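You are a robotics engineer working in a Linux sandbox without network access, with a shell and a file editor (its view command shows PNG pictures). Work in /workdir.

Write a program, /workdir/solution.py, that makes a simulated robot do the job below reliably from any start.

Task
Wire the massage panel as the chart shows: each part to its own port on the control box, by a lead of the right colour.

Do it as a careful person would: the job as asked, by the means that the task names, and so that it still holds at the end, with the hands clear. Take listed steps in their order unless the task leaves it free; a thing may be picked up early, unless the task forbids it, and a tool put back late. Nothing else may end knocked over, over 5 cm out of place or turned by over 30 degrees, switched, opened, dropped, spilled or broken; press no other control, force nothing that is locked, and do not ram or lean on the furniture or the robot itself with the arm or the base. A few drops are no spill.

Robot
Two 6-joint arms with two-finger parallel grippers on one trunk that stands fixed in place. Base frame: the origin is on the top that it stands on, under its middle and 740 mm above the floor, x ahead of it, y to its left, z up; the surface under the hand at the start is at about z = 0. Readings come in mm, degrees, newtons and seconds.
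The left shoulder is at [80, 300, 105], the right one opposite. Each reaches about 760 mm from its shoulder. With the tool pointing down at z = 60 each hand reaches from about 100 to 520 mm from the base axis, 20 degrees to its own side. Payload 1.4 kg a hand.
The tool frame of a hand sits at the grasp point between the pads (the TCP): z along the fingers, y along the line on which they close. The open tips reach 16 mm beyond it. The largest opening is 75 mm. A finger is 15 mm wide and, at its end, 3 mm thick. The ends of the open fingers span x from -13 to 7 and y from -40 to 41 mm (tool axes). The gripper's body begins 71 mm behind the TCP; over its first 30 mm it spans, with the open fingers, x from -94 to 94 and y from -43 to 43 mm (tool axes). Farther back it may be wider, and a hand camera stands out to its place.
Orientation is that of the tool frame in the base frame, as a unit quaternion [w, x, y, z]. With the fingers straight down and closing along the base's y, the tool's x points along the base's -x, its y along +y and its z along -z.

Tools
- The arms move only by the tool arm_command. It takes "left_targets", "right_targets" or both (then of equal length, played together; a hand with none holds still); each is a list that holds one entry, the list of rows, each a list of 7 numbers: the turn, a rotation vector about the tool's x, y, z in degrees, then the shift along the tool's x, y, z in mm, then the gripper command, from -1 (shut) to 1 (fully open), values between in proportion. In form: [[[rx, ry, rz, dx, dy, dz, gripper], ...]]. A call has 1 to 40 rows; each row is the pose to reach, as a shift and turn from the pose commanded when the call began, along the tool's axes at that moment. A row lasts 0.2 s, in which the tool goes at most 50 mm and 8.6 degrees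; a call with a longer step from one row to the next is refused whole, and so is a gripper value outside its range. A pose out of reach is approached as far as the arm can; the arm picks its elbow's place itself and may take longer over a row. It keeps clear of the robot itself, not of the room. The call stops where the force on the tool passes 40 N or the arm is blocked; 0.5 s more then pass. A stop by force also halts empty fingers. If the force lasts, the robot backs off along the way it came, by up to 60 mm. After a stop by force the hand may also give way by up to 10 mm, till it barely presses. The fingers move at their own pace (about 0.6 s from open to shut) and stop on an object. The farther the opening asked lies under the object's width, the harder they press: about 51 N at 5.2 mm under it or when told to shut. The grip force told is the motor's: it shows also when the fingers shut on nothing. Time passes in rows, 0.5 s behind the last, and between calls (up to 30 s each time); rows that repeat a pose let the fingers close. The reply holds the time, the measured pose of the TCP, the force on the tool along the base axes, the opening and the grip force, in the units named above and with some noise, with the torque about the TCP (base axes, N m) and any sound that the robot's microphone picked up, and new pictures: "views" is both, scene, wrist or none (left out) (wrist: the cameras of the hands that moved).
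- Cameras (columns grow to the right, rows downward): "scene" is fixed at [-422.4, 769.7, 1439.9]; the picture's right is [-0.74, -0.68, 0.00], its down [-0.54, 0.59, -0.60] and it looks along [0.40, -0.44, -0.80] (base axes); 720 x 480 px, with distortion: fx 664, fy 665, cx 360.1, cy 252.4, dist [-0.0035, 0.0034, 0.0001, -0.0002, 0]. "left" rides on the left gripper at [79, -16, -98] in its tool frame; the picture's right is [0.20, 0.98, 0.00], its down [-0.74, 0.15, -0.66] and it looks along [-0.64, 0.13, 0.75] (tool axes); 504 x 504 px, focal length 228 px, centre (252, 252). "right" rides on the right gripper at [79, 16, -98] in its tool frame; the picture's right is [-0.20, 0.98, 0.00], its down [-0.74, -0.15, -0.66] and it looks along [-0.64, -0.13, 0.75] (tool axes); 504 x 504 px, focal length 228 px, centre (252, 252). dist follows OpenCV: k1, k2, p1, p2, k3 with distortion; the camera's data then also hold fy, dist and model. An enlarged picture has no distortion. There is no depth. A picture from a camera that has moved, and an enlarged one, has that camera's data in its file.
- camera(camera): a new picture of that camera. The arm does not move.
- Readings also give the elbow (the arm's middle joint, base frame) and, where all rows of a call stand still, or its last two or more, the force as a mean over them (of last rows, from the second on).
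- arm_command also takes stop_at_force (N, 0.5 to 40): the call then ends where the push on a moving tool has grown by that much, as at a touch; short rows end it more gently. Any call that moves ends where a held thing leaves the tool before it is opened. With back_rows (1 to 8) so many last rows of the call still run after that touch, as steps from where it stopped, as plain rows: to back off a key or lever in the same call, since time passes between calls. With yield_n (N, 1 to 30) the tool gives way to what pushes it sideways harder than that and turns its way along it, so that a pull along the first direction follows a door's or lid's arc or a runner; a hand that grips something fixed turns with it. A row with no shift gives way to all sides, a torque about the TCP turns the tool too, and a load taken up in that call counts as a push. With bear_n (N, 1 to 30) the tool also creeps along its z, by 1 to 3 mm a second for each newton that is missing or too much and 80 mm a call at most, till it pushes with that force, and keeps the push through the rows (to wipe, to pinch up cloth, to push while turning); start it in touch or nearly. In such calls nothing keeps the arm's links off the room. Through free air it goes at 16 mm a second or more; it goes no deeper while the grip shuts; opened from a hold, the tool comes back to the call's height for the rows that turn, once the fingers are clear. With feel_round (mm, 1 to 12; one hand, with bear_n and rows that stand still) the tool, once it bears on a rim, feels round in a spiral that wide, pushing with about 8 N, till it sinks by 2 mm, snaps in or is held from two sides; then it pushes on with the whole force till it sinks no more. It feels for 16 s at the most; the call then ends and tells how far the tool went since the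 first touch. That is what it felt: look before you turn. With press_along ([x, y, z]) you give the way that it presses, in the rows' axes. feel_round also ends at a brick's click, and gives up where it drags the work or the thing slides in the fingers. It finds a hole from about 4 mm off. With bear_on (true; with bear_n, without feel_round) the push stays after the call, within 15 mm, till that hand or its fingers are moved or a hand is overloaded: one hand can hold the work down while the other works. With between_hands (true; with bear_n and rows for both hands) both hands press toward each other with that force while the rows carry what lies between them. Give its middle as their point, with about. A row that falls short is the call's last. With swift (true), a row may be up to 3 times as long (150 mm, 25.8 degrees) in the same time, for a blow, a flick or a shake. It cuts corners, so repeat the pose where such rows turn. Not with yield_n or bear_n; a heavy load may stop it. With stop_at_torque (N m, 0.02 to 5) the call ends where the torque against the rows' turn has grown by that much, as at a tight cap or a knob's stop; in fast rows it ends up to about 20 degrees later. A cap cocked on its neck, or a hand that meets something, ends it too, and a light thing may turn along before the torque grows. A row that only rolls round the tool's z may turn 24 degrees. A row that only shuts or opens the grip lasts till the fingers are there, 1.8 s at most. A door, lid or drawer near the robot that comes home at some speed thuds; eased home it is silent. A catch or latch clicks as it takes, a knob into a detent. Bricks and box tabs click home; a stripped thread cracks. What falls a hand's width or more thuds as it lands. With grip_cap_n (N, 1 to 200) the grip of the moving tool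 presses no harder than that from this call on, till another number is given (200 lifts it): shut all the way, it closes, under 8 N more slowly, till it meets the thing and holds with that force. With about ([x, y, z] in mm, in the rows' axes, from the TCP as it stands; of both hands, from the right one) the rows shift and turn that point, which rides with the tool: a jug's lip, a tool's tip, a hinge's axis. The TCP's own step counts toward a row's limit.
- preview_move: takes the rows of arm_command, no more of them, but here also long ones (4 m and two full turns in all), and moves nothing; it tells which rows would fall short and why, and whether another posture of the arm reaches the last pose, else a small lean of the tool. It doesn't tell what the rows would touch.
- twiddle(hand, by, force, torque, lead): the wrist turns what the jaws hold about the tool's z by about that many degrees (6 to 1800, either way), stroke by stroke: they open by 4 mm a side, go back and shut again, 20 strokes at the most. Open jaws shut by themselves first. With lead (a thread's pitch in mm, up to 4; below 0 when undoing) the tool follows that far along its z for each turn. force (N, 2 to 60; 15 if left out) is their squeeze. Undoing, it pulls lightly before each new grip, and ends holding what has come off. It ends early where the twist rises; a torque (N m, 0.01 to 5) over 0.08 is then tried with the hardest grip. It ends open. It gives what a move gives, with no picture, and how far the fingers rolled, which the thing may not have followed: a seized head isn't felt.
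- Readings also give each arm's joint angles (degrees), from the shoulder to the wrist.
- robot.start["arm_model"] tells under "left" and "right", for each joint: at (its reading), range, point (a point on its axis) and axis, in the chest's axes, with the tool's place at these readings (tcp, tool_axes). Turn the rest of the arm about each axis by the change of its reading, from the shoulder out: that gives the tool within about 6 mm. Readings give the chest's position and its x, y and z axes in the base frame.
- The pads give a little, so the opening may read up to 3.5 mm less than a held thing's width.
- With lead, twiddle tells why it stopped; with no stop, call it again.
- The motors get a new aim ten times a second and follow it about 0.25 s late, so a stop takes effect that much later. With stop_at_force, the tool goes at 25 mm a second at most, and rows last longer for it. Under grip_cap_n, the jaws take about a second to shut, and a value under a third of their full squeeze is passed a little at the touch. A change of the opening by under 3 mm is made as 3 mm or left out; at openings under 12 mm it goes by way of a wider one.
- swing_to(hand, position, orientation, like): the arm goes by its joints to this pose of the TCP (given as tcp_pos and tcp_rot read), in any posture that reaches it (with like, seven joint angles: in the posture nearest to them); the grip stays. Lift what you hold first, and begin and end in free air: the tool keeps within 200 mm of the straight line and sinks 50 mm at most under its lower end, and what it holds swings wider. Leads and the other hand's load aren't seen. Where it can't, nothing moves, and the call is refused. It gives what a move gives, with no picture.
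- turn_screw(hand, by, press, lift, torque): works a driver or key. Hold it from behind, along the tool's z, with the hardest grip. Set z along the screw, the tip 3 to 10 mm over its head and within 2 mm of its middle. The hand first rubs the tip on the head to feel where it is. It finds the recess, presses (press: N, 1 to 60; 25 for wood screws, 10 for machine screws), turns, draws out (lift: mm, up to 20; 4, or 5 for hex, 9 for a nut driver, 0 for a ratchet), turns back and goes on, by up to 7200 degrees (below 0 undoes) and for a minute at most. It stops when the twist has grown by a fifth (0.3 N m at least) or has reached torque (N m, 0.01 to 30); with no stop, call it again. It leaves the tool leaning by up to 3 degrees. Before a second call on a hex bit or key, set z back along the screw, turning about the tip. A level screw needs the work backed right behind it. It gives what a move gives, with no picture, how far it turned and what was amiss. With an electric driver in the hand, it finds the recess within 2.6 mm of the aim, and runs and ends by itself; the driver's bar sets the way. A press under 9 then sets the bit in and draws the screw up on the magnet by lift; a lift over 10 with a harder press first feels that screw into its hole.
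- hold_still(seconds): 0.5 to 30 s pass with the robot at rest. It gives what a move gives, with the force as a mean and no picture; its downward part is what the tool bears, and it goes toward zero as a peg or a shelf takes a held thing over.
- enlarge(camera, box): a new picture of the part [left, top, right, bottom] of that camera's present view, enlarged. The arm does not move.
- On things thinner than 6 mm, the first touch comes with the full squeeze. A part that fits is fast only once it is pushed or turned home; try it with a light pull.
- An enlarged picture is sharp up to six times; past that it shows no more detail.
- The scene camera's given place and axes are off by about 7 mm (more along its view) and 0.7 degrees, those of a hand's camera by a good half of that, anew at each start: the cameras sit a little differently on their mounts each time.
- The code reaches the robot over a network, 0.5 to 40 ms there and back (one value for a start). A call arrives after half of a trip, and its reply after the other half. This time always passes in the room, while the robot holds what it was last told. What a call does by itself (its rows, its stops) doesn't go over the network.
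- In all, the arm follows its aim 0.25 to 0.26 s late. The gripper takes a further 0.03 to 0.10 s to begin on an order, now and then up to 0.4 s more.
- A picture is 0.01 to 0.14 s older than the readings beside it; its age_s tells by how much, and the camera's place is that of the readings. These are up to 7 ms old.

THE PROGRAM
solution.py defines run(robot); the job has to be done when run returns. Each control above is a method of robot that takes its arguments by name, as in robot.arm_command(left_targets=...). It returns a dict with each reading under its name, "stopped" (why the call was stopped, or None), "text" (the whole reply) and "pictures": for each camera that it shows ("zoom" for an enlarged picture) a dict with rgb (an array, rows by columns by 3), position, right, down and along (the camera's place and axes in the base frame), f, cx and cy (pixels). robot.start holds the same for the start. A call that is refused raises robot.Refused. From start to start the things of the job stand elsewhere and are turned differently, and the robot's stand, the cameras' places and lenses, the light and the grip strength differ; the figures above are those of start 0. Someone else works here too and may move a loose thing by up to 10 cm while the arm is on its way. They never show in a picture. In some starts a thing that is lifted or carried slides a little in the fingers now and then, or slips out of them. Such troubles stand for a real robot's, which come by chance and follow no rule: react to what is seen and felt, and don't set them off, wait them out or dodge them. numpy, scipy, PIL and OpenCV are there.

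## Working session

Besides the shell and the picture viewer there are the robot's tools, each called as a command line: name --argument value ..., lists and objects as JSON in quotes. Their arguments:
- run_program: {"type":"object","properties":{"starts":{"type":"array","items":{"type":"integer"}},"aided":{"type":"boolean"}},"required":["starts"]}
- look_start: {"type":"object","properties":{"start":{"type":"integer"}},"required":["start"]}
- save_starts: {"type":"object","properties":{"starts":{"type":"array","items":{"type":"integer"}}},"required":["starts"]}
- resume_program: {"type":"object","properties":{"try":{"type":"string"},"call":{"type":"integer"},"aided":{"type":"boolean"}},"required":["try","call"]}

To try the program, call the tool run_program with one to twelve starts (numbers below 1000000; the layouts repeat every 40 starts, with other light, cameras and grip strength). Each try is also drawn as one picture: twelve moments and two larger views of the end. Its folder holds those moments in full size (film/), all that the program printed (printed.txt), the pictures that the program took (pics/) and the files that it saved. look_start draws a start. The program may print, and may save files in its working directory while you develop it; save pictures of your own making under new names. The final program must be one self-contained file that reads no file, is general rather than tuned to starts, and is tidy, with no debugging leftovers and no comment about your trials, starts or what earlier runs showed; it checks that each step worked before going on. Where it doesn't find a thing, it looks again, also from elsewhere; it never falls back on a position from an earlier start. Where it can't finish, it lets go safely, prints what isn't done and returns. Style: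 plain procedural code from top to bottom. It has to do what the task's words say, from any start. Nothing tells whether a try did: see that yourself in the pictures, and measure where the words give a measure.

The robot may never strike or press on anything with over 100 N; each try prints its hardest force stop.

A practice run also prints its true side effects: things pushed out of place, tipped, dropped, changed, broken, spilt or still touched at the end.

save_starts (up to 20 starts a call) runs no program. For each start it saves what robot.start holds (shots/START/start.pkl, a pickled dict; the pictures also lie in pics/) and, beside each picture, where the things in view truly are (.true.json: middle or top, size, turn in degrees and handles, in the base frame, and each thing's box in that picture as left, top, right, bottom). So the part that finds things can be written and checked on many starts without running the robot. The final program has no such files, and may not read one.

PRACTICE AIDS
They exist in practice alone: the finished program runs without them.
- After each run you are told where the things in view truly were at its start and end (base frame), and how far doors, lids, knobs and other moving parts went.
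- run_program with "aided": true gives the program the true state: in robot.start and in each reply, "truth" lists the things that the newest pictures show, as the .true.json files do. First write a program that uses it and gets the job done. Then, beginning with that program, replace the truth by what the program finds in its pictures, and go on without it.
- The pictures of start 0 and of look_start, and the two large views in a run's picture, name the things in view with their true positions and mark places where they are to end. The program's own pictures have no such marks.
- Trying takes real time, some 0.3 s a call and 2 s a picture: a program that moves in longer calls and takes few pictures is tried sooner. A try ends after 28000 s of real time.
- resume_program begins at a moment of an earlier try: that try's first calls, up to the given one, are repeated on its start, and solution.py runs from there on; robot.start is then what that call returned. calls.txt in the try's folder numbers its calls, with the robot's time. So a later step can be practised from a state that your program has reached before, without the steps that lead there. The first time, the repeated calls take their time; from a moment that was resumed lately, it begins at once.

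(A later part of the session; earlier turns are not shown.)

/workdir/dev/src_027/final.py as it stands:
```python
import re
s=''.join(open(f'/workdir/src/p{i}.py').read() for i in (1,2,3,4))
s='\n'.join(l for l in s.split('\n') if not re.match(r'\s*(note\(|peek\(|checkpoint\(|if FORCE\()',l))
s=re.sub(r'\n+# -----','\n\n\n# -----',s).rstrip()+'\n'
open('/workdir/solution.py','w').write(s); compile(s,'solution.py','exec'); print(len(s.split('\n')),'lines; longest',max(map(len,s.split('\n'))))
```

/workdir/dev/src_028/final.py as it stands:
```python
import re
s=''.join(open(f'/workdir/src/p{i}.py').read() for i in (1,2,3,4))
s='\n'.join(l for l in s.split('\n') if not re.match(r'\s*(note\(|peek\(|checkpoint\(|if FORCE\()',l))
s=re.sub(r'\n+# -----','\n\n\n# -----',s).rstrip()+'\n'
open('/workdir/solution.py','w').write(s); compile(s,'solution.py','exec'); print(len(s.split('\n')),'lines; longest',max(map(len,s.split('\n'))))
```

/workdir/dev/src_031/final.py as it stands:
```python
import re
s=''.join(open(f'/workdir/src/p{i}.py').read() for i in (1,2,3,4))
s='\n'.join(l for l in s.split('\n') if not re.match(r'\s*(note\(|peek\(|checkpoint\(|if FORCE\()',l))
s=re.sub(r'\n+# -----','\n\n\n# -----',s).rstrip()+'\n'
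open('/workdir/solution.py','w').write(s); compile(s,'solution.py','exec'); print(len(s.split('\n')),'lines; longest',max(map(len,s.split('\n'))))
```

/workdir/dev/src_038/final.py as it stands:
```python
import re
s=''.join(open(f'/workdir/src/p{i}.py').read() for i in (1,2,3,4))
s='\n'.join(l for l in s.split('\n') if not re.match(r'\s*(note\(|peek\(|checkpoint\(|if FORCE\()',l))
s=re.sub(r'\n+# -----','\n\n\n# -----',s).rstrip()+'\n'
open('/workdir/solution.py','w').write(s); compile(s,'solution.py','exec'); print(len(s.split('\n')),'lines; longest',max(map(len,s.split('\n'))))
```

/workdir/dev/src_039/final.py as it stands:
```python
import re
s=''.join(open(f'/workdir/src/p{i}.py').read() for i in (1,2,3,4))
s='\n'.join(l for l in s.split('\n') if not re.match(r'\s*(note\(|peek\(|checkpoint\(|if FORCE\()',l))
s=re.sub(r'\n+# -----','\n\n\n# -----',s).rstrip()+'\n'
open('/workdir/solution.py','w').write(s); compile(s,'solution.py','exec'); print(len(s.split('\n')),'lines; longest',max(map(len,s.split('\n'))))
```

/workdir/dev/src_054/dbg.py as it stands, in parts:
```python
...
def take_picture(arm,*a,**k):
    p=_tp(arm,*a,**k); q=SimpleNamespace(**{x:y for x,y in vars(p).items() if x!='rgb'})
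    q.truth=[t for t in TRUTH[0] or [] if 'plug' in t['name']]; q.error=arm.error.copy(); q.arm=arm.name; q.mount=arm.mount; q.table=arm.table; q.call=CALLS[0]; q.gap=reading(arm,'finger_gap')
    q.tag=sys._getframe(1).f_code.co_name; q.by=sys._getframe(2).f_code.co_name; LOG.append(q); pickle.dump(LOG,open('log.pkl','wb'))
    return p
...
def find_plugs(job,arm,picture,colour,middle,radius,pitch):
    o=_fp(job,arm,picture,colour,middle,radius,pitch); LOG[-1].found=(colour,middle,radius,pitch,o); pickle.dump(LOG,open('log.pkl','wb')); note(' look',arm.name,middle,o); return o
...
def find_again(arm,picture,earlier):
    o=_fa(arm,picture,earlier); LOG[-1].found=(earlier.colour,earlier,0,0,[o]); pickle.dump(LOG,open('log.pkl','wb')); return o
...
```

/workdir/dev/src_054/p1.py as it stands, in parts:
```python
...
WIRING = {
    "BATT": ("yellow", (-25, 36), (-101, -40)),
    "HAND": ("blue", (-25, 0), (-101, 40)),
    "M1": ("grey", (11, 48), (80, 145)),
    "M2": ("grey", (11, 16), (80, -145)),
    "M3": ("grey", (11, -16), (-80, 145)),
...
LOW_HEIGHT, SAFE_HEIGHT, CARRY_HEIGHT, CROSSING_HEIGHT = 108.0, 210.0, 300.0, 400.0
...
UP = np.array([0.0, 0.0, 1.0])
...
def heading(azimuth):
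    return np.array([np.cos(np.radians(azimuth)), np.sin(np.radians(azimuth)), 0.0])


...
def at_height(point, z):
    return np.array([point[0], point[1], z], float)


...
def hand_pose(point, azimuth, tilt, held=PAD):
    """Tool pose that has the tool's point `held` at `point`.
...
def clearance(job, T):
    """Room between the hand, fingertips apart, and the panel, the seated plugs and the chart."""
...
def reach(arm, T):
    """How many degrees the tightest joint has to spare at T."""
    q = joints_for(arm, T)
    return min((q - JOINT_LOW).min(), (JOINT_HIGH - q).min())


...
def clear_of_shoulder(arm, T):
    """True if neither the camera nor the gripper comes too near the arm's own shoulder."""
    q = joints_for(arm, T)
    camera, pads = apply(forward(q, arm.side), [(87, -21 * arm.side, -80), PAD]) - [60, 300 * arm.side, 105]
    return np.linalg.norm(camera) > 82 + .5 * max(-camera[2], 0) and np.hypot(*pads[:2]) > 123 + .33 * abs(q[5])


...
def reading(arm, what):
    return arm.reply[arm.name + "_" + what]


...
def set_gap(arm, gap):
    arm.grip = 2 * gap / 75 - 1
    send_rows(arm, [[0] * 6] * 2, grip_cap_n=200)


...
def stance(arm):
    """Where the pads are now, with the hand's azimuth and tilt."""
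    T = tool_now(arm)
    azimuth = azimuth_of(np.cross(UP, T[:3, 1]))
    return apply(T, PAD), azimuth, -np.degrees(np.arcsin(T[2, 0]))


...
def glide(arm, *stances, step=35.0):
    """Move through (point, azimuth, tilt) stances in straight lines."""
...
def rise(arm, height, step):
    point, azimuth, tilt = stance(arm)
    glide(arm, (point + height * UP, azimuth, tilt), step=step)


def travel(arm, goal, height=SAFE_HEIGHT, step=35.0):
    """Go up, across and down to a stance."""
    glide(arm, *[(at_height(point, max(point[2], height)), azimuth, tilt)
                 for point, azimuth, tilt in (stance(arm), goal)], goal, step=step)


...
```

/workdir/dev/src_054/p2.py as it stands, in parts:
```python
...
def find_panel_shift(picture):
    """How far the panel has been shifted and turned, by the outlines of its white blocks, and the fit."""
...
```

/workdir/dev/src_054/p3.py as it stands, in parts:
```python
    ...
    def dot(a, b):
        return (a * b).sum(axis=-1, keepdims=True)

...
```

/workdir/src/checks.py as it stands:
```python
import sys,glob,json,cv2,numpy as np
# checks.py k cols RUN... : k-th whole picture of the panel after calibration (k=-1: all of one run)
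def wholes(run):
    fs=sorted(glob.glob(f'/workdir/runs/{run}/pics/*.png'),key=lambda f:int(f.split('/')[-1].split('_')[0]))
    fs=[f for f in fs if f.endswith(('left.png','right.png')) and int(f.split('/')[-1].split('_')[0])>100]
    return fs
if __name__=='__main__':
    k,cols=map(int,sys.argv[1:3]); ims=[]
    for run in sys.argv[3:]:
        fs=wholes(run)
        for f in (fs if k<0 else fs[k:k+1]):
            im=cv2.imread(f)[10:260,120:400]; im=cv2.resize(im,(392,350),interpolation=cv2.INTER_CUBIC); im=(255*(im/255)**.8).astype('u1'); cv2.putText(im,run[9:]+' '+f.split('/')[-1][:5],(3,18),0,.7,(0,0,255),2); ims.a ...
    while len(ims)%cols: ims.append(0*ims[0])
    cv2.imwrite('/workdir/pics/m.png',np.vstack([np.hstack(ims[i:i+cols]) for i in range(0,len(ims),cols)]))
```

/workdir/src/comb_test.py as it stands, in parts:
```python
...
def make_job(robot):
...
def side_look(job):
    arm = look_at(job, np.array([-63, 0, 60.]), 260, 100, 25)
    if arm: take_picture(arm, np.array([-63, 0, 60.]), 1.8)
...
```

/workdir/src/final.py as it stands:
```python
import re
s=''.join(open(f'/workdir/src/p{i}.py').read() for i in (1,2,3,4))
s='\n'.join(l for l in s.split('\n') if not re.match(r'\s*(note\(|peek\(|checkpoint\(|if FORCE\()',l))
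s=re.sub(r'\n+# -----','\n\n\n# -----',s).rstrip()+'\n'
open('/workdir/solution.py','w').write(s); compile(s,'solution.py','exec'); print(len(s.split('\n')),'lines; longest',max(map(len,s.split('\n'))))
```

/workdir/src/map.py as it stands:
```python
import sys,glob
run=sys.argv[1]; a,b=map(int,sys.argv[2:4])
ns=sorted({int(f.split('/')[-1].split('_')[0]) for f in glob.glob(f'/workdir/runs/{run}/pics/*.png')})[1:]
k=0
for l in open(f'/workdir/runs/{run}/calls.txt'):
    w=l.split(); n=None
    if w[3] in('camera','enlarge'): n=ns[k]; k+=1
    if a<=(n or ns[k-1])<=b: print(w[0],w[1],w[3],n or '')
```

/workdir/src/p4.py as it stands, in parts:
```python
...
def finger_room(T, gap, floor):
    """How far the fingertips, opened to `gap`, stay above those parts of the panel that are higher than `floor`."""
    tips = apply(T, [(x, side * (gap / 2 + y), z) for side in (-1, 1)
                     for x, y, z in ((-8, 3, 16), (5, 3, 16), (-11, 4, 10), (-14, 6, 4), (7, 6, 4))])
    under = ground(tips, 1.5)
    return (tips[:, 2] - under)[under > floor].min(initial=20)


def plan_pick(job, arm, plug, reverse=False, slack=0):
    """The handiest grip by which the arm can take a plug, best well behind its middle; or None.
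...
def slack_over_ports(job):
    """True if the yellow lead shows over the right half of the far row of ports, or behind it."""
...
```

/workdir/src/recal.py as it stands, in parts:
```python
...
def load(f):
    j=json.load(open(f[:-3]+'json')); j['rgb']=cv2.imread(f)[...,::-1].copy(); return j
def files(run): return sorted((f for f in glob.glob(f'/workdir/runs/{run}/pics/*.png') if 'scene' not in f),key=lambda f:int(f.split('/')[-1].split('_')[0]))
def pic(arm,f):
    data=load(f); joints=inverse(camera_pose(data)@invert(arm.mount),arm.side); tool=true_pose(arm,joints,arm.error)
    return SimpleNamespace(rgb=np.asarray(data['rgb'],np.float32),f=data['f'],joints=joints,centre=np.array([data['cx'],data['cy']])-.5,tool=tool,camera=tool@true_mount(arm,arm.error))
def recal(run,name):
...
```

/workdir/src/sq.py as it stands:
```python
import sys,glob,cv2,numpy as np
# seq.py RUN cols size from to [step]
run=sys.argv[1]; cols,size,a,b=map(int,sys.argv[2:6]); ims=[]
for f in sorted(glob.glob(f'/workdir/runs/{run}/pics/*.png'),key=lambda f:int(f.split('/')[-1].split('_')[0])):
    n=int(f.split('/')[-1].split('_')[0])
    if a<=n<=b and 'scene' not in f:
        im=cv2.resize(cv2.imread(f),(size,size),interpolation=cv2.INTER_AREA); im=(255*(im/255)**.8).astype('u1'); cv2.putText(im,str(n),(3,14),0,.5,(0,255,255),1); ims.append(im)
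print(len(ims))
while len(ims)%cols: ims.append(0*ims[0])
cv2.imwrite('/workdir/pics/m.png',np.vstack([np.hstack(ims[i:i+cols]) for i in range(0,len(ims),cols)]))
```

View /workdir/pics/m.png

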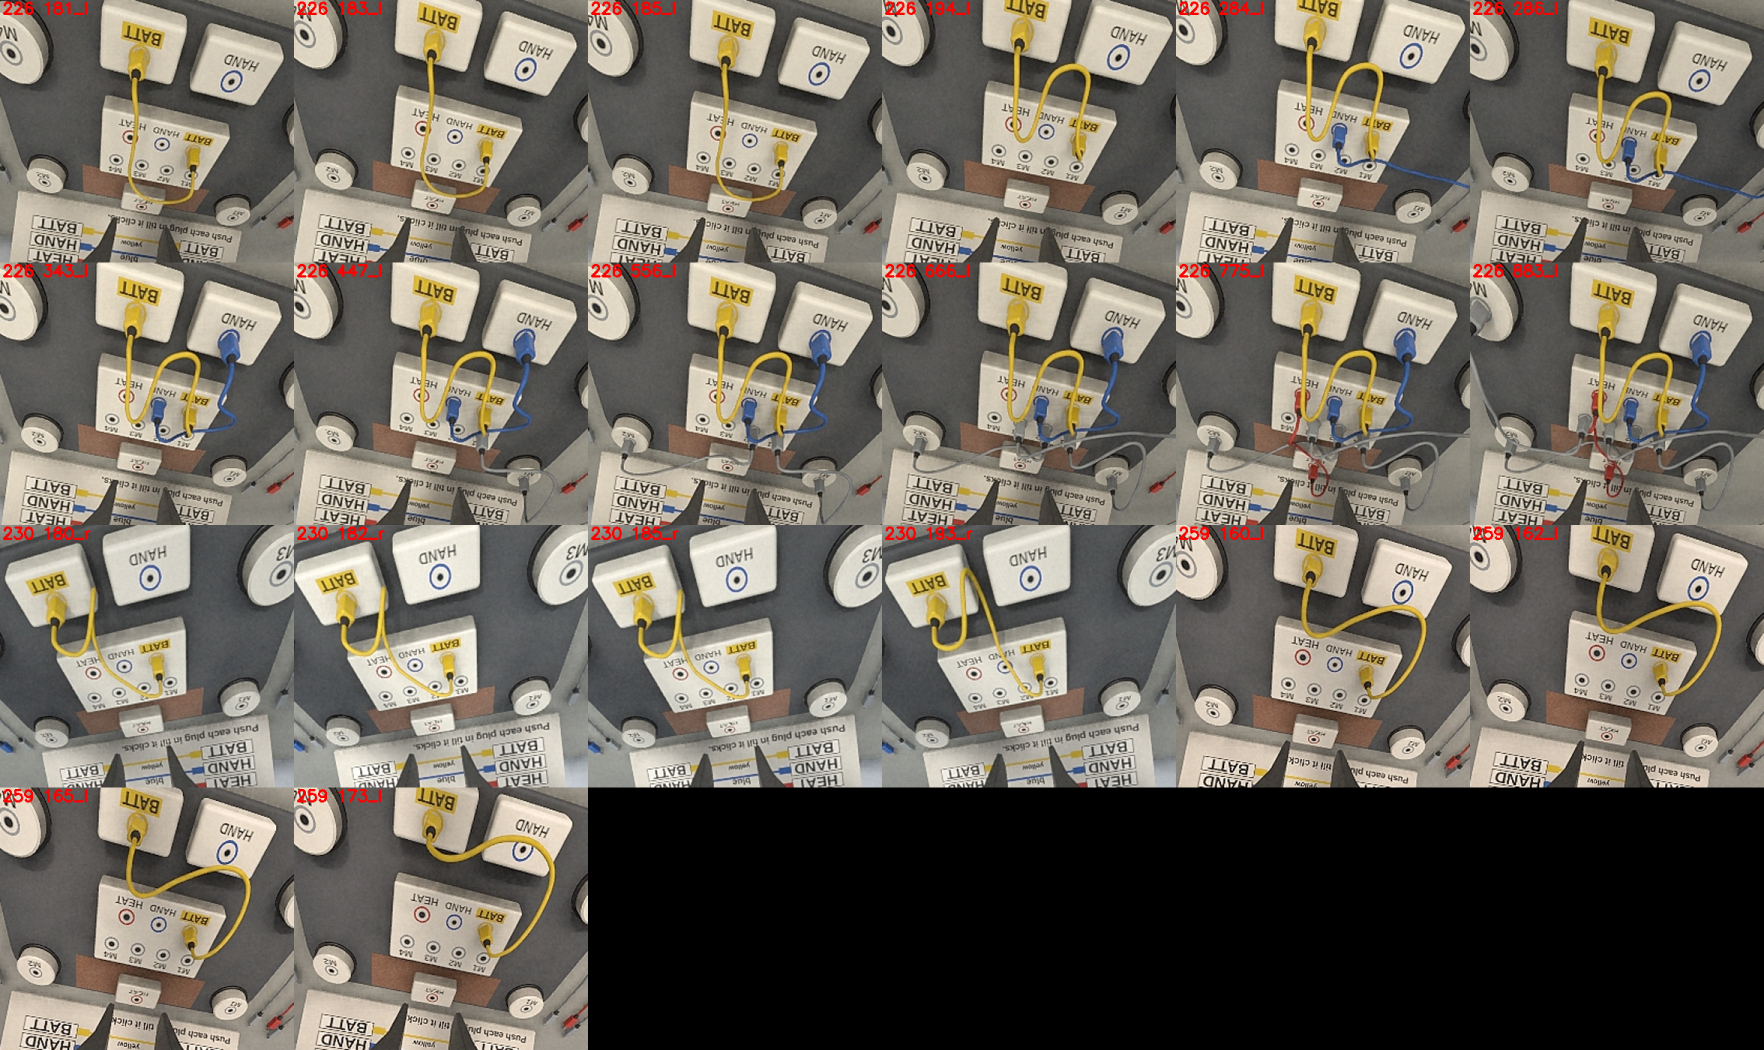

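```bash
cd /workdir/src; cat > ps.py <<'EOF'
exec(open('/workdir/src/recal.py').read().split("if __name__")[0])
for a in sys.argv[1:]:
    cal,run,last=a.split(':'); arm=pickle.load(open(f'/workdir/dev/arm_{cal}.pkl','rb'))
    for f in files(run):
        if f.endswith(arm.name+'.png') and int(f.split('/')[-1].split('_')[0])<=int(last): print(run,f.split('/')[-1],*find_panel_shift(pic(arm,f)))
EOF
python3 ps.py 054_start226_left:057_start226:350 054_start226_left:056_start226:350 054_start230_right:058_start230:999 054_start259_left:059_start259:999; head -170 ../runs/057_start226/calls.txt | tail -21 | tr '\n' ';'
```

```text
057_start226 181_left.png [3.1  0.4  0.35] 0.6810324
057_start226 183_left.png [ 1.04 -0.69  0.03] 0.7302243
057_start226 185_left.png [2.12 0.54 0.27] 0.7448506
057_start226 194_left.png [-8.01 -0.4   1.63] 0.69688314
057_start226 284_left.png [-7.5  -0.59  1.65] 0.69522965
057_start226 286_left.png [-6.84 -0.44  1.76] 0.67117226
057_start226 343_left.png [-7.51 -2.11  1.59] 0.65223956
056_start226 181_left.png [3.1  0.4  0.35] 0.6810324
056_start226 196_left.png [ 1.43 -0.3   0.  ] 0.72606003
058_start230 180_right.png [ 0.74  0.17 -0.06] 0.70772827
058_start230 182_right.png [ 0.43  0.3  -0.07] 0.7130739
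058_start230 185_right.png [ 1.3  -0.56 -0.17] 0.71229005
058_start230 193_right.png [ 0.48  0.36 -0.01] 0.6972655
059_start259 160_left.png [ 0.61 -0.71 -0.1 ] 0.7675778
059_start259 162_left.png [ 0.58 -0.65 -0.08] 0.7405815
059_start259 165_left.png [ 0.44 -0.55 -0.06] 0.7565605
059_start259 173_left.png [ 0.62 -0.35 -0.03] 0.74101144
150 221.2 s camera;151 222.4 s arm_command;152 222.4 s camera;153 224.3 s arm_command;154 224.3 s camera;155 225.5 s arm_command;156 229.5 s arm_command;157 233.8 s arm_command;158 236.3 s arm_command;159 237.8 s arm_command;160 238.9 s arm_command;161 240.3 s arm_command;162 240.3 s camera;163 244.9 s arm_command;164 246.1 s arm_command;165 249.4 s arm_command;166 249.5 s enlarge;167 253.5 s arm_command;168 253.5 s enlarge;169 255.1 s arm_command;170 255.8 s arm_command;
```

```bash
cd /workdir/src; cat >> comb_test.py <<'EOF'
whole = run
def run(robot):
    if isinstance(WAYS, str): return whole(robot)
    job = make_job(robot); arm = job.busy
    for path in WAYS:
        set_gap(arm, 1)
        travel(arm, (np.array(path[0], float), 180, 5), step=22)
        glide(arm, *((np.array(p, float), 180, 5) for p in path[1:]), step=10)
        print(stance(arm), reading(arm, 'wrist_force'), reading(arm, 'finger_gap'))
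        take_picture(arm, stance(arm)[0], 1.5)
        rise(arm, SAFE_HEIGHT - stance(arm)[0][2], 15)
        robot.hold_still(seconds=10)
        print(slack_over_ports(job), find_panel_shift(take_picture(arm)))
    side_look(job)
EOF
./ct 054_start226 "[[(55,-28,48),(-20,-14,48),(-108,12,48)]]"
```

```text
(no output)
```

resume_program --try "054_start226" --call 150

```text
start 226: the program ran to its end; ended at 252 s after 12 calls; force stops 0; side effects: none; picture: runs/060_start226/film.png
truly, at the start (base frame, mm): grey lead middle [356.0, 253.0, 3.0]; grey plug middle [212.0, 253.0, 6.0], turned -90.0 degrees; grey plug middle [500.0, 253.0, 6.0], turned -90.0 degrees; grey lead middle [356.0, -187.0, 3.0]; grey plug middle [500.0, -187.0, 6.0], turned -90.0 degrees; grey lead middle [386.0, 367.0, 3.0]; grey plug middle [244.0, 346.0, 6.0], turned -81.0 degrees; grey plug middle [529.0, 389.0, 6.0], turned -81.0 degrees; grey lead middle [340.0, -283.0, 3.0]; grey plug middle [198.0, -307.0, 6.0], turned -81.0 degrees; grey plug middle [482.0, -260.0, 6.0], turned -81.0 degrees; red lead middle [342.0, 294.0, 3.0]; red plug middle [199.0, 292.0, 6.0], turned -89.0 degrees; red plug middle [486.0, 295.0, 6.0], turned -89.0 degrees; blue lead middle [356.0, -225.0, 3.0]; blue plug middle [502.0, -225.0, 6.0], turned -90.0 degrees
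truly, at the end (base frame, mm): grey lead middle [356.0, 253.0, 3.0]; grey plug middle [212.0, 253.0, 6.0], turned -90.0 degrees; grey plug middle [500.0, 253.0, 6.0], turned -90.0 degrees; grey lead middle [356.0, -187.0, 3.0]; grey plug middle [212.0, -187.0, 6.0], turned -90.0 degrees; grey plug middle [500.0, -187.0, 6.0], turned -90.0 degrees; grey lead middle [386.0, 367.0, 3.0]; grey plug middle [244.0, 346.0, 6.0], turned -81.0 degrees; grey plug middle [529.0, 389.0, 6.0], turned -81.0 degrees; grey lead middle [340.0, -283.0, 3.0]; grey plug middle [198.0, -307.0, 6.0], turned -81.0 degrees; grey plug middle [482.0, -260.0, 6.0], turned -81.0 degrees; red lead middle [342.0, 294.0, 3.0]; red plug middle [199.0, 292.0, 6.0], turned -89.0 degrees; red plug middle [486.0, 295.0, 6.0], turned -89.0 degrees; blue lead middle [356.0, -225.0, 3.0]
(array([-105.8,    9. ,   46.1]), -179.97822026950564, 5.139617241467573) [2.1, -1.9, -0.2] 0.0
False (array([ 1.7, -0.6,  0.1]), 0.7137183)
```

```bash
cd /workdir/src; python3 final.py; python3 sq.py 060_start226 4 400 180 9999
```

```text
1780 lines; longest 117
5
```

View /workdir/pics/m.png

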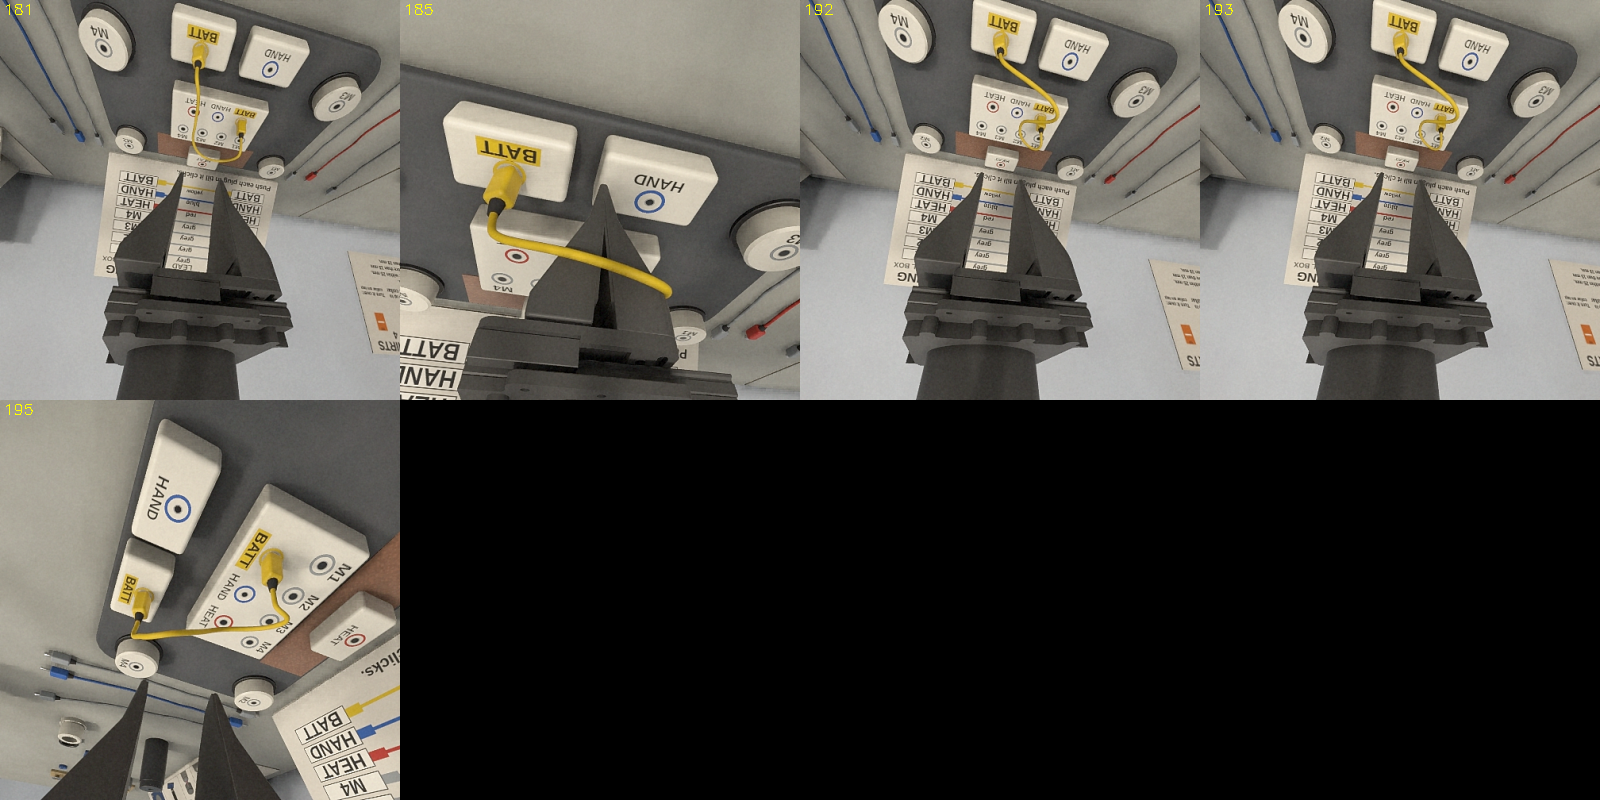

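```bash
cd /workdir/src; cat > yl.py <<'EOF'
import sys,glob,json,numpy as np,os
from checks import wholes
CS=json.load(open('centres.json'))
for run in sorted(os.path.basename(d) for d in glob.glob(f'/workdir/runs/{sys.argv[1]}_*')):
    C=np.array(CS.get(str(int(run.split('start')[1])%40),(381,33))); end=int(wholes(run)[0].split('/')[-1].split('_')[0]); out=[]
    for f in sorted(glob.glob(f'/workdir/runs/{run}/pics/*zoom.json'),key=lambda f:int(f.split('/')[-1].split('_')[0])):
        n=int(f.split('/')[-1].split('_')[0])
        if n>end: break
        j=json.load(open(f)); p=np.array(j['position']); r=np.array(j['along'])+np.array(j['right'])*(252-j['cx'])/j['f']+np.array(j['down'])*(252-j['cy'])/j['f']
        z=j['f']/228; arm='r' if j['cx']>252 else 'l'
        y=.98*np.array(j['right'])+(.15*np.array(j['down'])+.13*np.array(j['along']))*(1 if np.dot(j['right'],[0,0,1])<0 else -1); arm='l' if j['right'][2]<0 else 'r'
        az=np.degrees(np.arctan2(y[0],-y[1]))
        t=p+r*(36-p[2])/r[2]
        if abs(z-2.5)<.08: t=p+r*(10-p[2])/r[2]; tag=f'pick{(t[:2]-C).round().astype(int).tolist()}'; arm=''
        elif abs(z-3.6)<.15 and np.linalg.norm(t-p)<165 and np.hypot(*(t[:2]-C-(-25,36)))<15: tag='port'
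        elif abs(z-3.6)<.15 and np.linalg.norm(t-p)<165 and np.hypot(*(t[:2]-C-(-101,-40)))<15: tag='batt'
        else: continue
        if out and out[-1][0][:4]==tag[:4]: out.pop()
        out.append((tag,arm,round(az)))
    print(run[9:],' | '.join(f'{t} {a} {z}' for t,a,z in out))
EOF
python3 yl.py 054; python3 sq.py 054_start226 10 180 55 178
```

```text
224 pick[-234, 108]  127 | port l 87 | pick[-32, -198]  -91 | batt r -151
225 pick[-275, 48]  145 | port l 90 | pick[-32, -203]  -88 | batt r -153
226 pick[-165, -121]  -98 | port r -179 | pick[-3, -154]  -135 | batt r -149
227 pick[-165, 75]  97 | port l 91 | pick[-3, -137]  -72 | batt r -151
228 pick[-222, 140]  117 | port l 90 | pick[-6, -143]  -78 | batt r -149
229 pick[-155, -106]  -115 | port r -88 | pick[-16, 240]  73
230 pick[-9, -143]  -71 | batt r -148
231 pick[-215, 181]  110 | port l 87 | pick[-6, -167]  -83 | batt r -151
232 pick[-160, 123]  86 | port l 91 | pick[-6, -147]  -76 | batt r -149
233 pick[-235, 126]  117 | port l 91 | pick[-3, -149]  -71 | batt r -147
259 pick[-158, -159]  -69 | port l -48 | pick[-221, 157]  163 | batt l 162
263 pick[-179, -137]  -78 | port l -52 | pick[-209, 183]  161 | batt l 167
27
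```

View /workdir/pics/m.png

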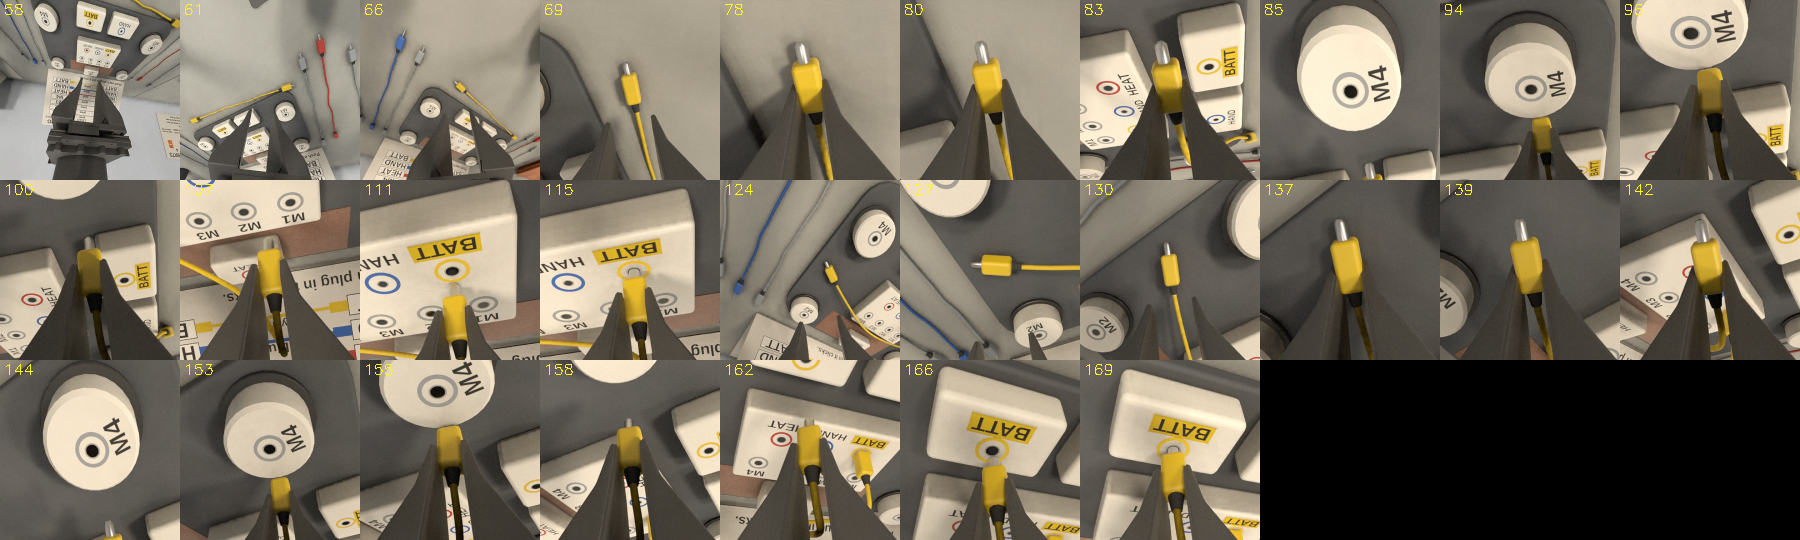

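```bash
cd /workdir/runs; for f in 0[34]*/notes.txt; do awk -v f=${f%/*} '/===== BATT 0/{s=1} /===== BATT 1/{s=2} /===== HAND/{exit} s==1&&/fitting \{/{a=$4} s==2&&/fitting \{/{b=$4} END{if(a!="") printf "%s:%s>%s\n", f,substr(a,9),substr(b,9)}' $f; done | grep -v ":90" | tr '\n' ' '; cd ../src; python3 map.py 054_start226 115 124
```

```text
031_start29:-90>-135.0 031_start59:100>-135.0 032_start139:100>-135.0 032_start19:100>-135.0 032_start59:100>-135.0 032_start99:100>-135.0 033_start139:100> 033_start179:100>-135.0 033_start19:135>-135.0 033_start219:135>-135.0 033_start59:100>-180.0 033_start99:100>-180.0 034_start103:180>-135.0 034_start139:100>-135.0 034_start143:100> 034_start179:100>-135.0 034_start183:225>-135.0 034_start19:-55>-135.0 034_start219:180>-65.0 034_start23:180>-65.0 034_start59:225>-135.0 034_start63:-55>-135.0 034_start99:180>-135.0 035_start19:-55>-180.0 035_start23:-55>-220.0 035_start29:-90>-220.0 035_start59:-55>-220.0 035_start63:-55>-180.0 035_start69:-90>-180.0 036_start103:-55>-195.0 036_start14:-90>-195.0 036_start99:-45>-195.0 037_start19:-45>-195.0 037_start24:-95>-195.0 037_start26:-90>-195.0 037_start63:-55>-195.0 038_start69:-90>-195.0 039_start109:-90>-195.0 039_start29:-90>-195.0 041_start38:-90>-195.0 94 140.2 enlarge 115
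95 142.3 arm_command 
96 143.5 arm_command 
97 144.6 arm_command 
98 146.1 arm_command 
99 148.0 arm_command 
100 149.2 arm_command 
101 152.9 arm_command 
102 152.9 enlarge 124
103 157.7 arm_command 
```

```bash
cd /workdir/runs; awk '/===== HAND/{exit} /=====|plans|fitting|TROUBLE|free|short|STOP/' 037_start24/notes.txt | cut -c1-260; cd ../src; python3 - <<'EOF'
import glob,cv2,json,numpy as np
ims=[]
for run,a,b in (('054_start259',330,410),('054_start263',345,358)):
    for f in sorted(glob.glob(f'/workdir/runs/{run}/pics/*zoom.png'),key=lambda f:int(f.split('/')[-1].split('_')[0])):
        n=int(f.split('/')[-1].split('_')[0])
        if a<=n<=b and json.load(open(f[:-3]+'json'))['f']<740:
            im=cv2.resize(cv2.imread(f),(230,230),interpolation=cv2.INTER_AREA); im=(255*(im/255)**.8).astype('u1'); cv2.putText(im,run[9:]+' '+str(n),(3,14),0,.5,(0,255,255),1); ims.append(im)
while len(ims)%8: ims.append(0*ims[0])
cv2.imwrite('/workdir/pics/m.png',np.vstack([np.hstack(ims[i:i+8]) for i in range(0,len(ims),8)]))
EOF
```

```text
47 ===== BATT 0 t 76.1
47 plans [[left {azimuth=90 tilt=17 cost=75.2 spot=(-10.0 -179.0 15.0)}] [right {azimuth=190 tilt=29 cost=217.2 spot=(-10.0 -179.0 15.0)}]]
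61  fitting False
81  fitting {cost=0.00 azimuth=90 tilt=22.0}
87  fitting False
110  fitting {cost=0.00 azimuth=90 tilt=20.0}
132  fitting {cost=0.00 azimuth=90 tilt=20.0}
146  fitting {cost=0.00 azimuth=90 tilt=20.0}
172  fitting {cost=0.00 azimuth=90 tilt=21.0}
190  fitting {cost=0.00 azimuth=90 tilt=21.0}
213 TROUBLE the plug did not go in
228 ===== BATT 0 t 327.4
228 plans [[left {azimuth=-95 tilt=17 cost=-249.0 spot=(-177.0 188.0 15.0)}] [right {azimuth=210 tilt=29 cost=232.6 spot=(-10.0 -179.0 15.0)}]]
238 TROUBLE the fingers missed the plug
244 ===== BATT 0 t 352.4
244 plans [[left {azimuth=-95 tilt=17 cost=-249.0 spot=(-177.0 188.0 15.0)}] [right {azimuth=210 tilt=29 cost=232.6 spot=(-10.0 -179.0 15.0)}]]
260  fitting False
278  fitting {cost=0.00 azimuth=-95 tilt=17.0}
295 ===== BATT 1 t 424.3
300 free {centre=(-154.0 184.4 5.5) azimuth=181.7 pitch=3.5 roll=0 fit=0.89} left {wall=[(-63.7 -128.7 36.0) 225] azimuth=-195.0 tilt=17 cost=48.9}
312  fitting False
333  fitting {cost=0.00 azimuth=-195.0 tilt=10.0}
```

View /workdir/pics/m.png

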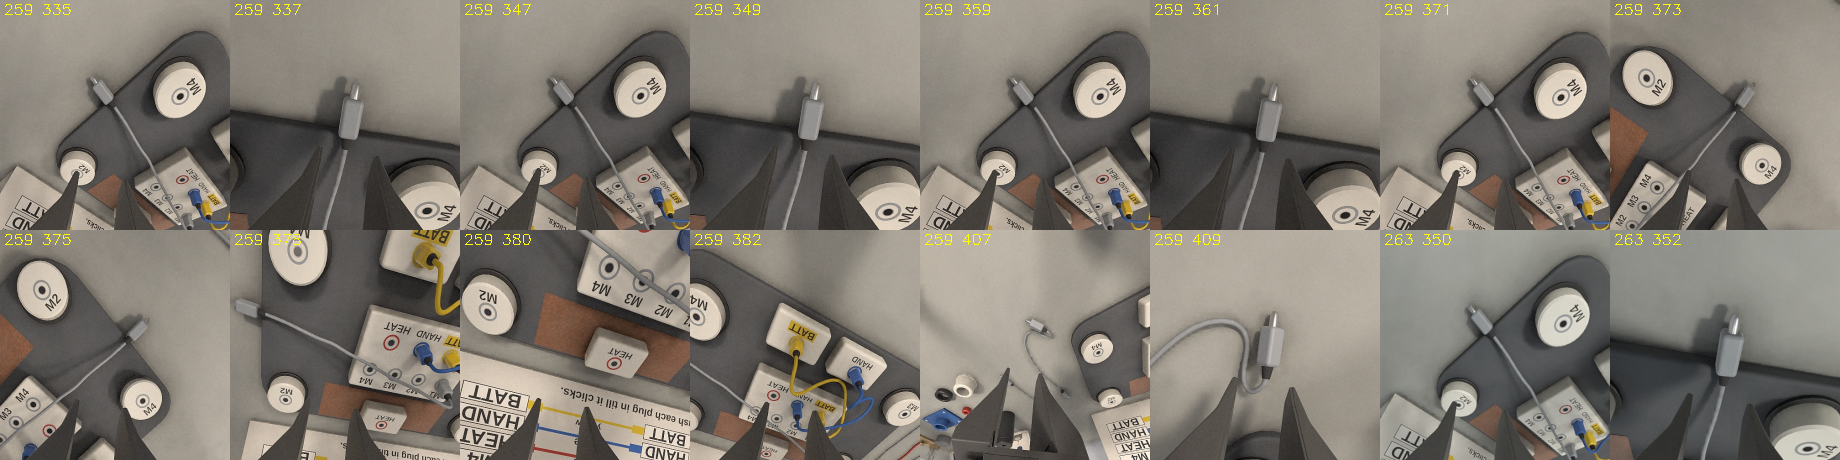

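```bash
cd /workdir/src; cat > rf.py <<'EOF'
exec(open('/workdir/src/recal.py').read().split("if __name__")[0])
run='054_start259'; arm=pickle.load(open(f'/workdir/dev/arm_{run}_left.pkl','rb')); arm.reply={'left_finger_gap':28}
job=SimpleNamespace(arms=[arm],seated={k:1 for k in (*WIRING['BATT'][1:],*WIRING['HAND'][1:],WIRING['M1'][1])},room=np.eye(4))
P=lambda n: pic(arm,f'/workdir/runs/{run}/pics/{n}_zoom.png')
show=lambda p:(p.centre.round(1),round(p.azimuth),round(p.pitch),p.roll,round(p.fit,2))
for a,b in ((335,337),(347,349),(359,361)):
    s=find_plugs(job,arm,P(a),'grey',np.array([-10,-167,15.]),100,(5,25,50))[0]; p=find_again(arm,P(b),s)
    print(show(s),show(p),plan_pick(job,arm,p),plan_pick(job,arm,p,slack=4))
for back in (7,1):
  for tilt in range(-25,35,5):
    pt=at_height(p.centre,6.2)-back*heading(p.azimuth); T=hand_pose(pt+2*UP,p.azimuth,tilt)
    print(back,tilt,round(finger_room(hand_pose(pt,p.azimuth,tilt),28,0),1),round(reach(arm,T)),round(clearance(job,T),1),clear_of_shoulder(arm,T))
EOF
python3 rf.py
```

```text
(array([ -14.4, -193.3,    6. ]), 267, 1, 0, np.float64(0.87)) (array([ -18.2, -191. ,    6.8]), 269, 5, 0, np.float64(0.8)) None None
(array([ -14.6, -193.1,    5.7]), 266, 1, 0, np.float64(0.86)) (array([ -18.1, -190.4,    6.8]), 269, 5, 0, np.float64(0.8)) None None
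(array([ -14.8, -193.3,    6.3]), 267, 2, 0, np.float64(0.9)) (array([ -18. , -189.5,    6.7]), 270, 5, 0, np.float64(0.81)) None None
7 -25 -11.1 34 -3.8 True
7 -20 -10.8 32 3.8 True
7 -15 -10.5 29 6.1 True
7 -10 -10.2 26 8.4 True
7 -5 -9.8 23 10.6 True
7 0 -9.3 21 12.7 True
7 5 -8.8 18 14.7 True
7 10 -8.3 15 16.6 True
7 15 -7.7 12 18.3 True
7 20 -7.1 8 19.9 True
7 25 -6.5 5 21.3 True
7 30 -5.8 1 21.2 True
1 -25 -6.9 33 1.4 True
1 -20 -6.2 30 3.8 True
1 -15 -5.5 28 6.1 True
1 -10 -10.2 25 8.4 True
1 -5 -9.8 22 10.6 True
1 0 -9.3 20 12.7 True
1 5 -8.8 17 14.7 True
1 10 -8.3 14 16.6 True
1 15 -7.7 11 18.3 True
1 20 -7.1 7 19.9 True
1 25 -6.5 4 21.3 True
1 30 -5.8 0 21.2 True
```

```bash
cd /workdir/src; python3 - <<'EOF'
import glob,cv2,json,numpy as np
rows=[]
for run,a,b in (('054_start224',568,606),('054_start233',562,604),('054_start225',350,388)):
    ims=[]
    for f in sorted(glob.glob(f'/workdir/runs/{run}/pics/*zoom.png'),key=lambda f:int(f.split('/')[-1].split('_')[0])):
        n=int(f.split('/')[-1].split('_')[0])
        if a<=n<=b and json.load(open(f[:-3]+'json'))['f']<740:
            im=cv2.resize(cv2.imread(f),(280,280),interpolation=cv2.INTER_AREA); im=(255*(im/255)**.8).astype('u1'); cv2.putText(im,run[9:]+' '+str(n),(3,14),0,.5,(0,255,255),1); ims.append(im)
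    rows.append(np.hstack((ims+[0*ims[0]]*6)[:6]))
cv2.imwrite('/workdir/pics/m.png',np.vstack(rows))
EOF
```

```text
(no output)
```

View /workdir/pics/m.png

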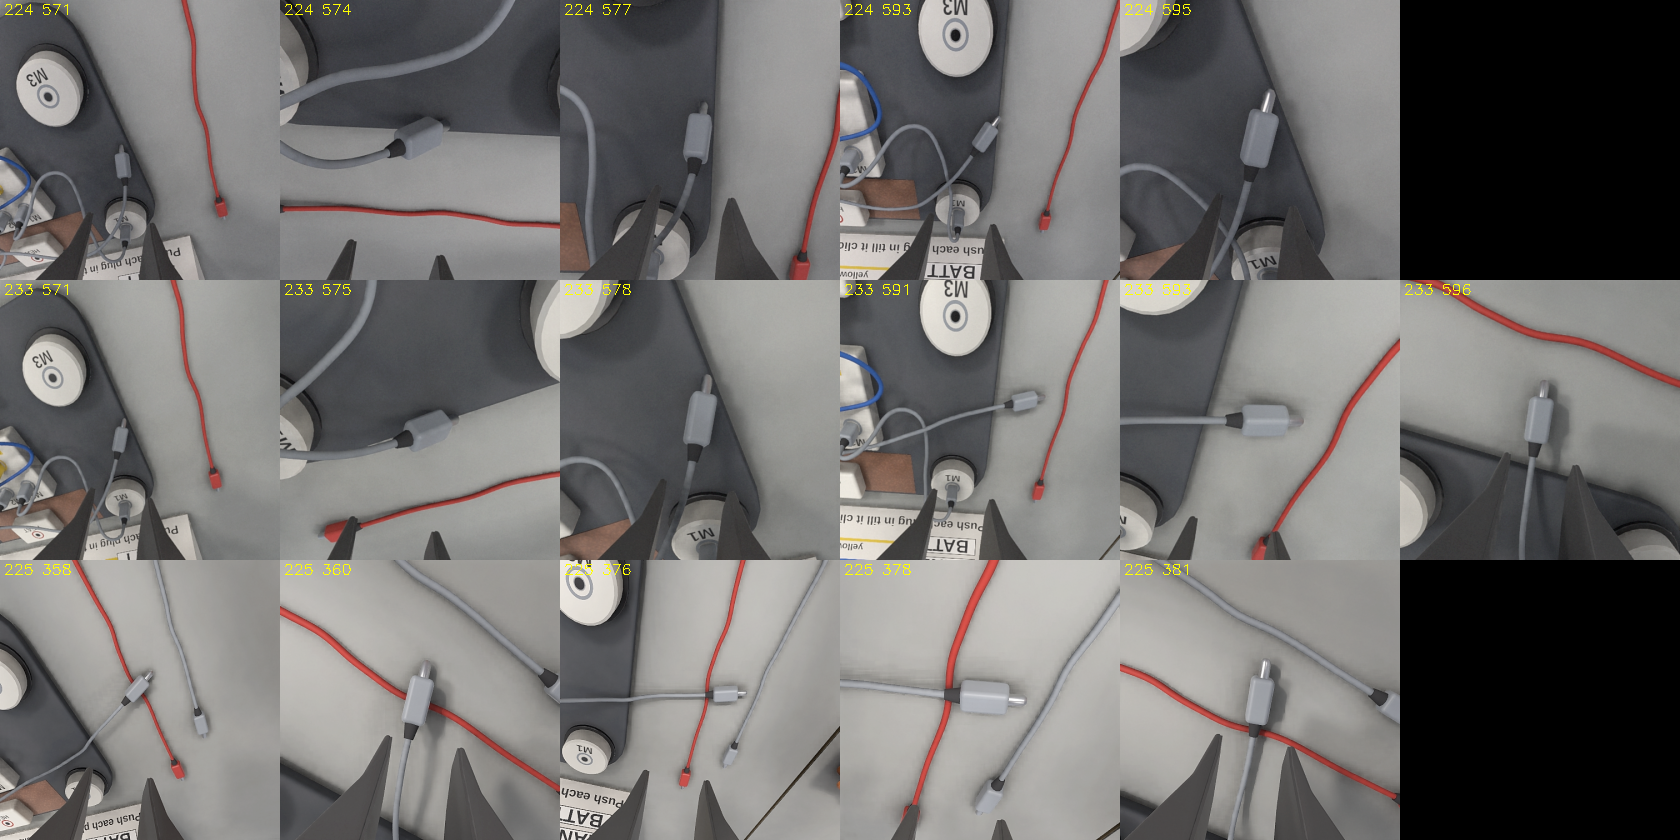

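```bash
cd /workdir/src; cat m3lay.py; sed -e "s/if n>end: break/if 0: break/" -e "s/(-25,36)/(11,-16)/; s/(-101,-40)/(-80,145)/" -e "s/' | '.join(f'{t} {a} {z}' for t,a,z in out)/[out[i-1:i+2] for i in range(len(out)) if out[i][0]=='port']/" yl.py > yl3.py; python3 yl3.py 054
```

```text
import sys,glob,json,cv2,numpy as np
# m3lay.py x y RUN... : top views from the first wide look at a spot (panel frame)
sx,sy=map(float,sys.argv[1:3]); ims=[]
for run in sys.argv[3:]:
    st=int(run.split('start')[1])%40
    fs=sorted(glob.glob(f'/workdir/runs/{run}/pics/*.png'),key=lambda f:int(f.split('/')[-1].split('_')[0]))
    C=json.load(open("centres.json"))[str(st)]
    best=None; hits=[]
    for f in fs:
        j=json.load(open(f[:-3]+'json'))
        if 'zoom' not in f or abs(j['f']/228-2.1)>.12: continue
        p=np.array(j['position']); r=np.array(j['along'])+np.array(j['right'])*(252-j['cx'])/j['f']+np.array(j['down'])*(252-j['cy'])/j['f']
        t=p+r*(15-p[2])/r[2]
        d=np.hypot(t[0]-C[0]-sx,t[1]-C[1]-sy)
        n=int(f.split("/")[-1].split("_")[0])
        if d<30:
            hits=hits+[n] if "hits" in dir() else [n]
            if n>hits[0]+200: best=f; break
    if not best: print(run,'none'); continue
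    x,y=np.mgrid[130:-130:-.8,sy+110*np.sign(sy):sy-190*np.sign(sy):-.8*np.sign(sy)]
    if sy<0: y=y[:,::-1]
    d=np.stack([x+C[0],y+C[1],0*x+20],-1)-p; z=d@j['along']
    px=np.stack([j['cx']+j['f']*(d@j['right'])/z,j['cy']+j['f']*(d@j['down'])/z],-1).astype('f4')
    im=cv2.remap(cv2.imread(best),px,None,cv2.INTER_CUBIC); im=(255*(im/255)**.75).astype('u1')
    cv2.putText(im,run[9:]+' '+best.split('/')[-1][:4],(3,16),0,.55,(0,0,255),2); ims.append(im)
while len(ims)%5: ims.append(0*ims[0])
cv2.imwrite('/workdir/pics/m.png',np.vstack([np.hstack(ims[i:i+5]) for i in range(0,len(ims),5)]))
224 [[('pick[-169, -215]', '', 158), ('port', 'r', -101), ('pick[7, 165]', '', 142)]]
225 [[('pick[-175, -210]', '', 151), ('port', 'r', -102), ('pick[-6, 217]', '', 123)]]
226 [[('pick[-135, 313]', '', -145), ('port', 'l', 110), ('pick[-139, 309]', '', -161)], [('pick[-139, 309]', '', -161), ('port', 'l', 110), ('pick[-142, 309]', '', -168)], [('pick[-142, 309]', '', -168), ('port', 'l', 110), ('pick[-170, -223]', '', 160)], [('pick[-170, -223]', '', 160), ('port', 'r', -89), ('pick[-179, -251]', '', 141)], [('pick[-179, -251]', '', 141), ('port', 'r', -89), ('pick[-22, -268]', '', -135)]]
227 [[('pick[-173, -219]', '', 157), ('port', 'r', -91), ('pick[-14, 214]', '', 119)]]
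228 []
229 [[('pick[-213, -274]', '', 164), ('port', 'r', -88), ('pick[-4, -243]', '', -138)]]
230 [[('pick[-166, -214]', '', 158), ('port', 'r', -89), ('pick[-11, 209]', '', 126)]]
231 [[('pick[-171, -221]', '', 158), ('port', 'r', -91), ('pick[-9, 216]', '', 99)]]
232 [[('pick[-172, -220]', '', 162), ('port', 'r', -89), ('pick[-13, 221]', '', 122)]]
233 [[('pick[-170, -227]', '', 161), ('port', 'r', -98), ('pick[-12, 214]', '', 121)]]
259 [[('pick[-147, 306]', '', -168), ('port', 'l', 107), ('pick[-18, -232]', '', -94)]]
263 [[('pick[-169, 216]', '', -157), ('port', 'l', 112), ('pick[-12, -232]', '', -75)]]
```

```bash
cd /workdir/src; python3 m3lay.py -10 199 054_start22{4,5,7,8,9} 054_start23{0,1,2,3} 057_start226
```

```text
(no output)
```

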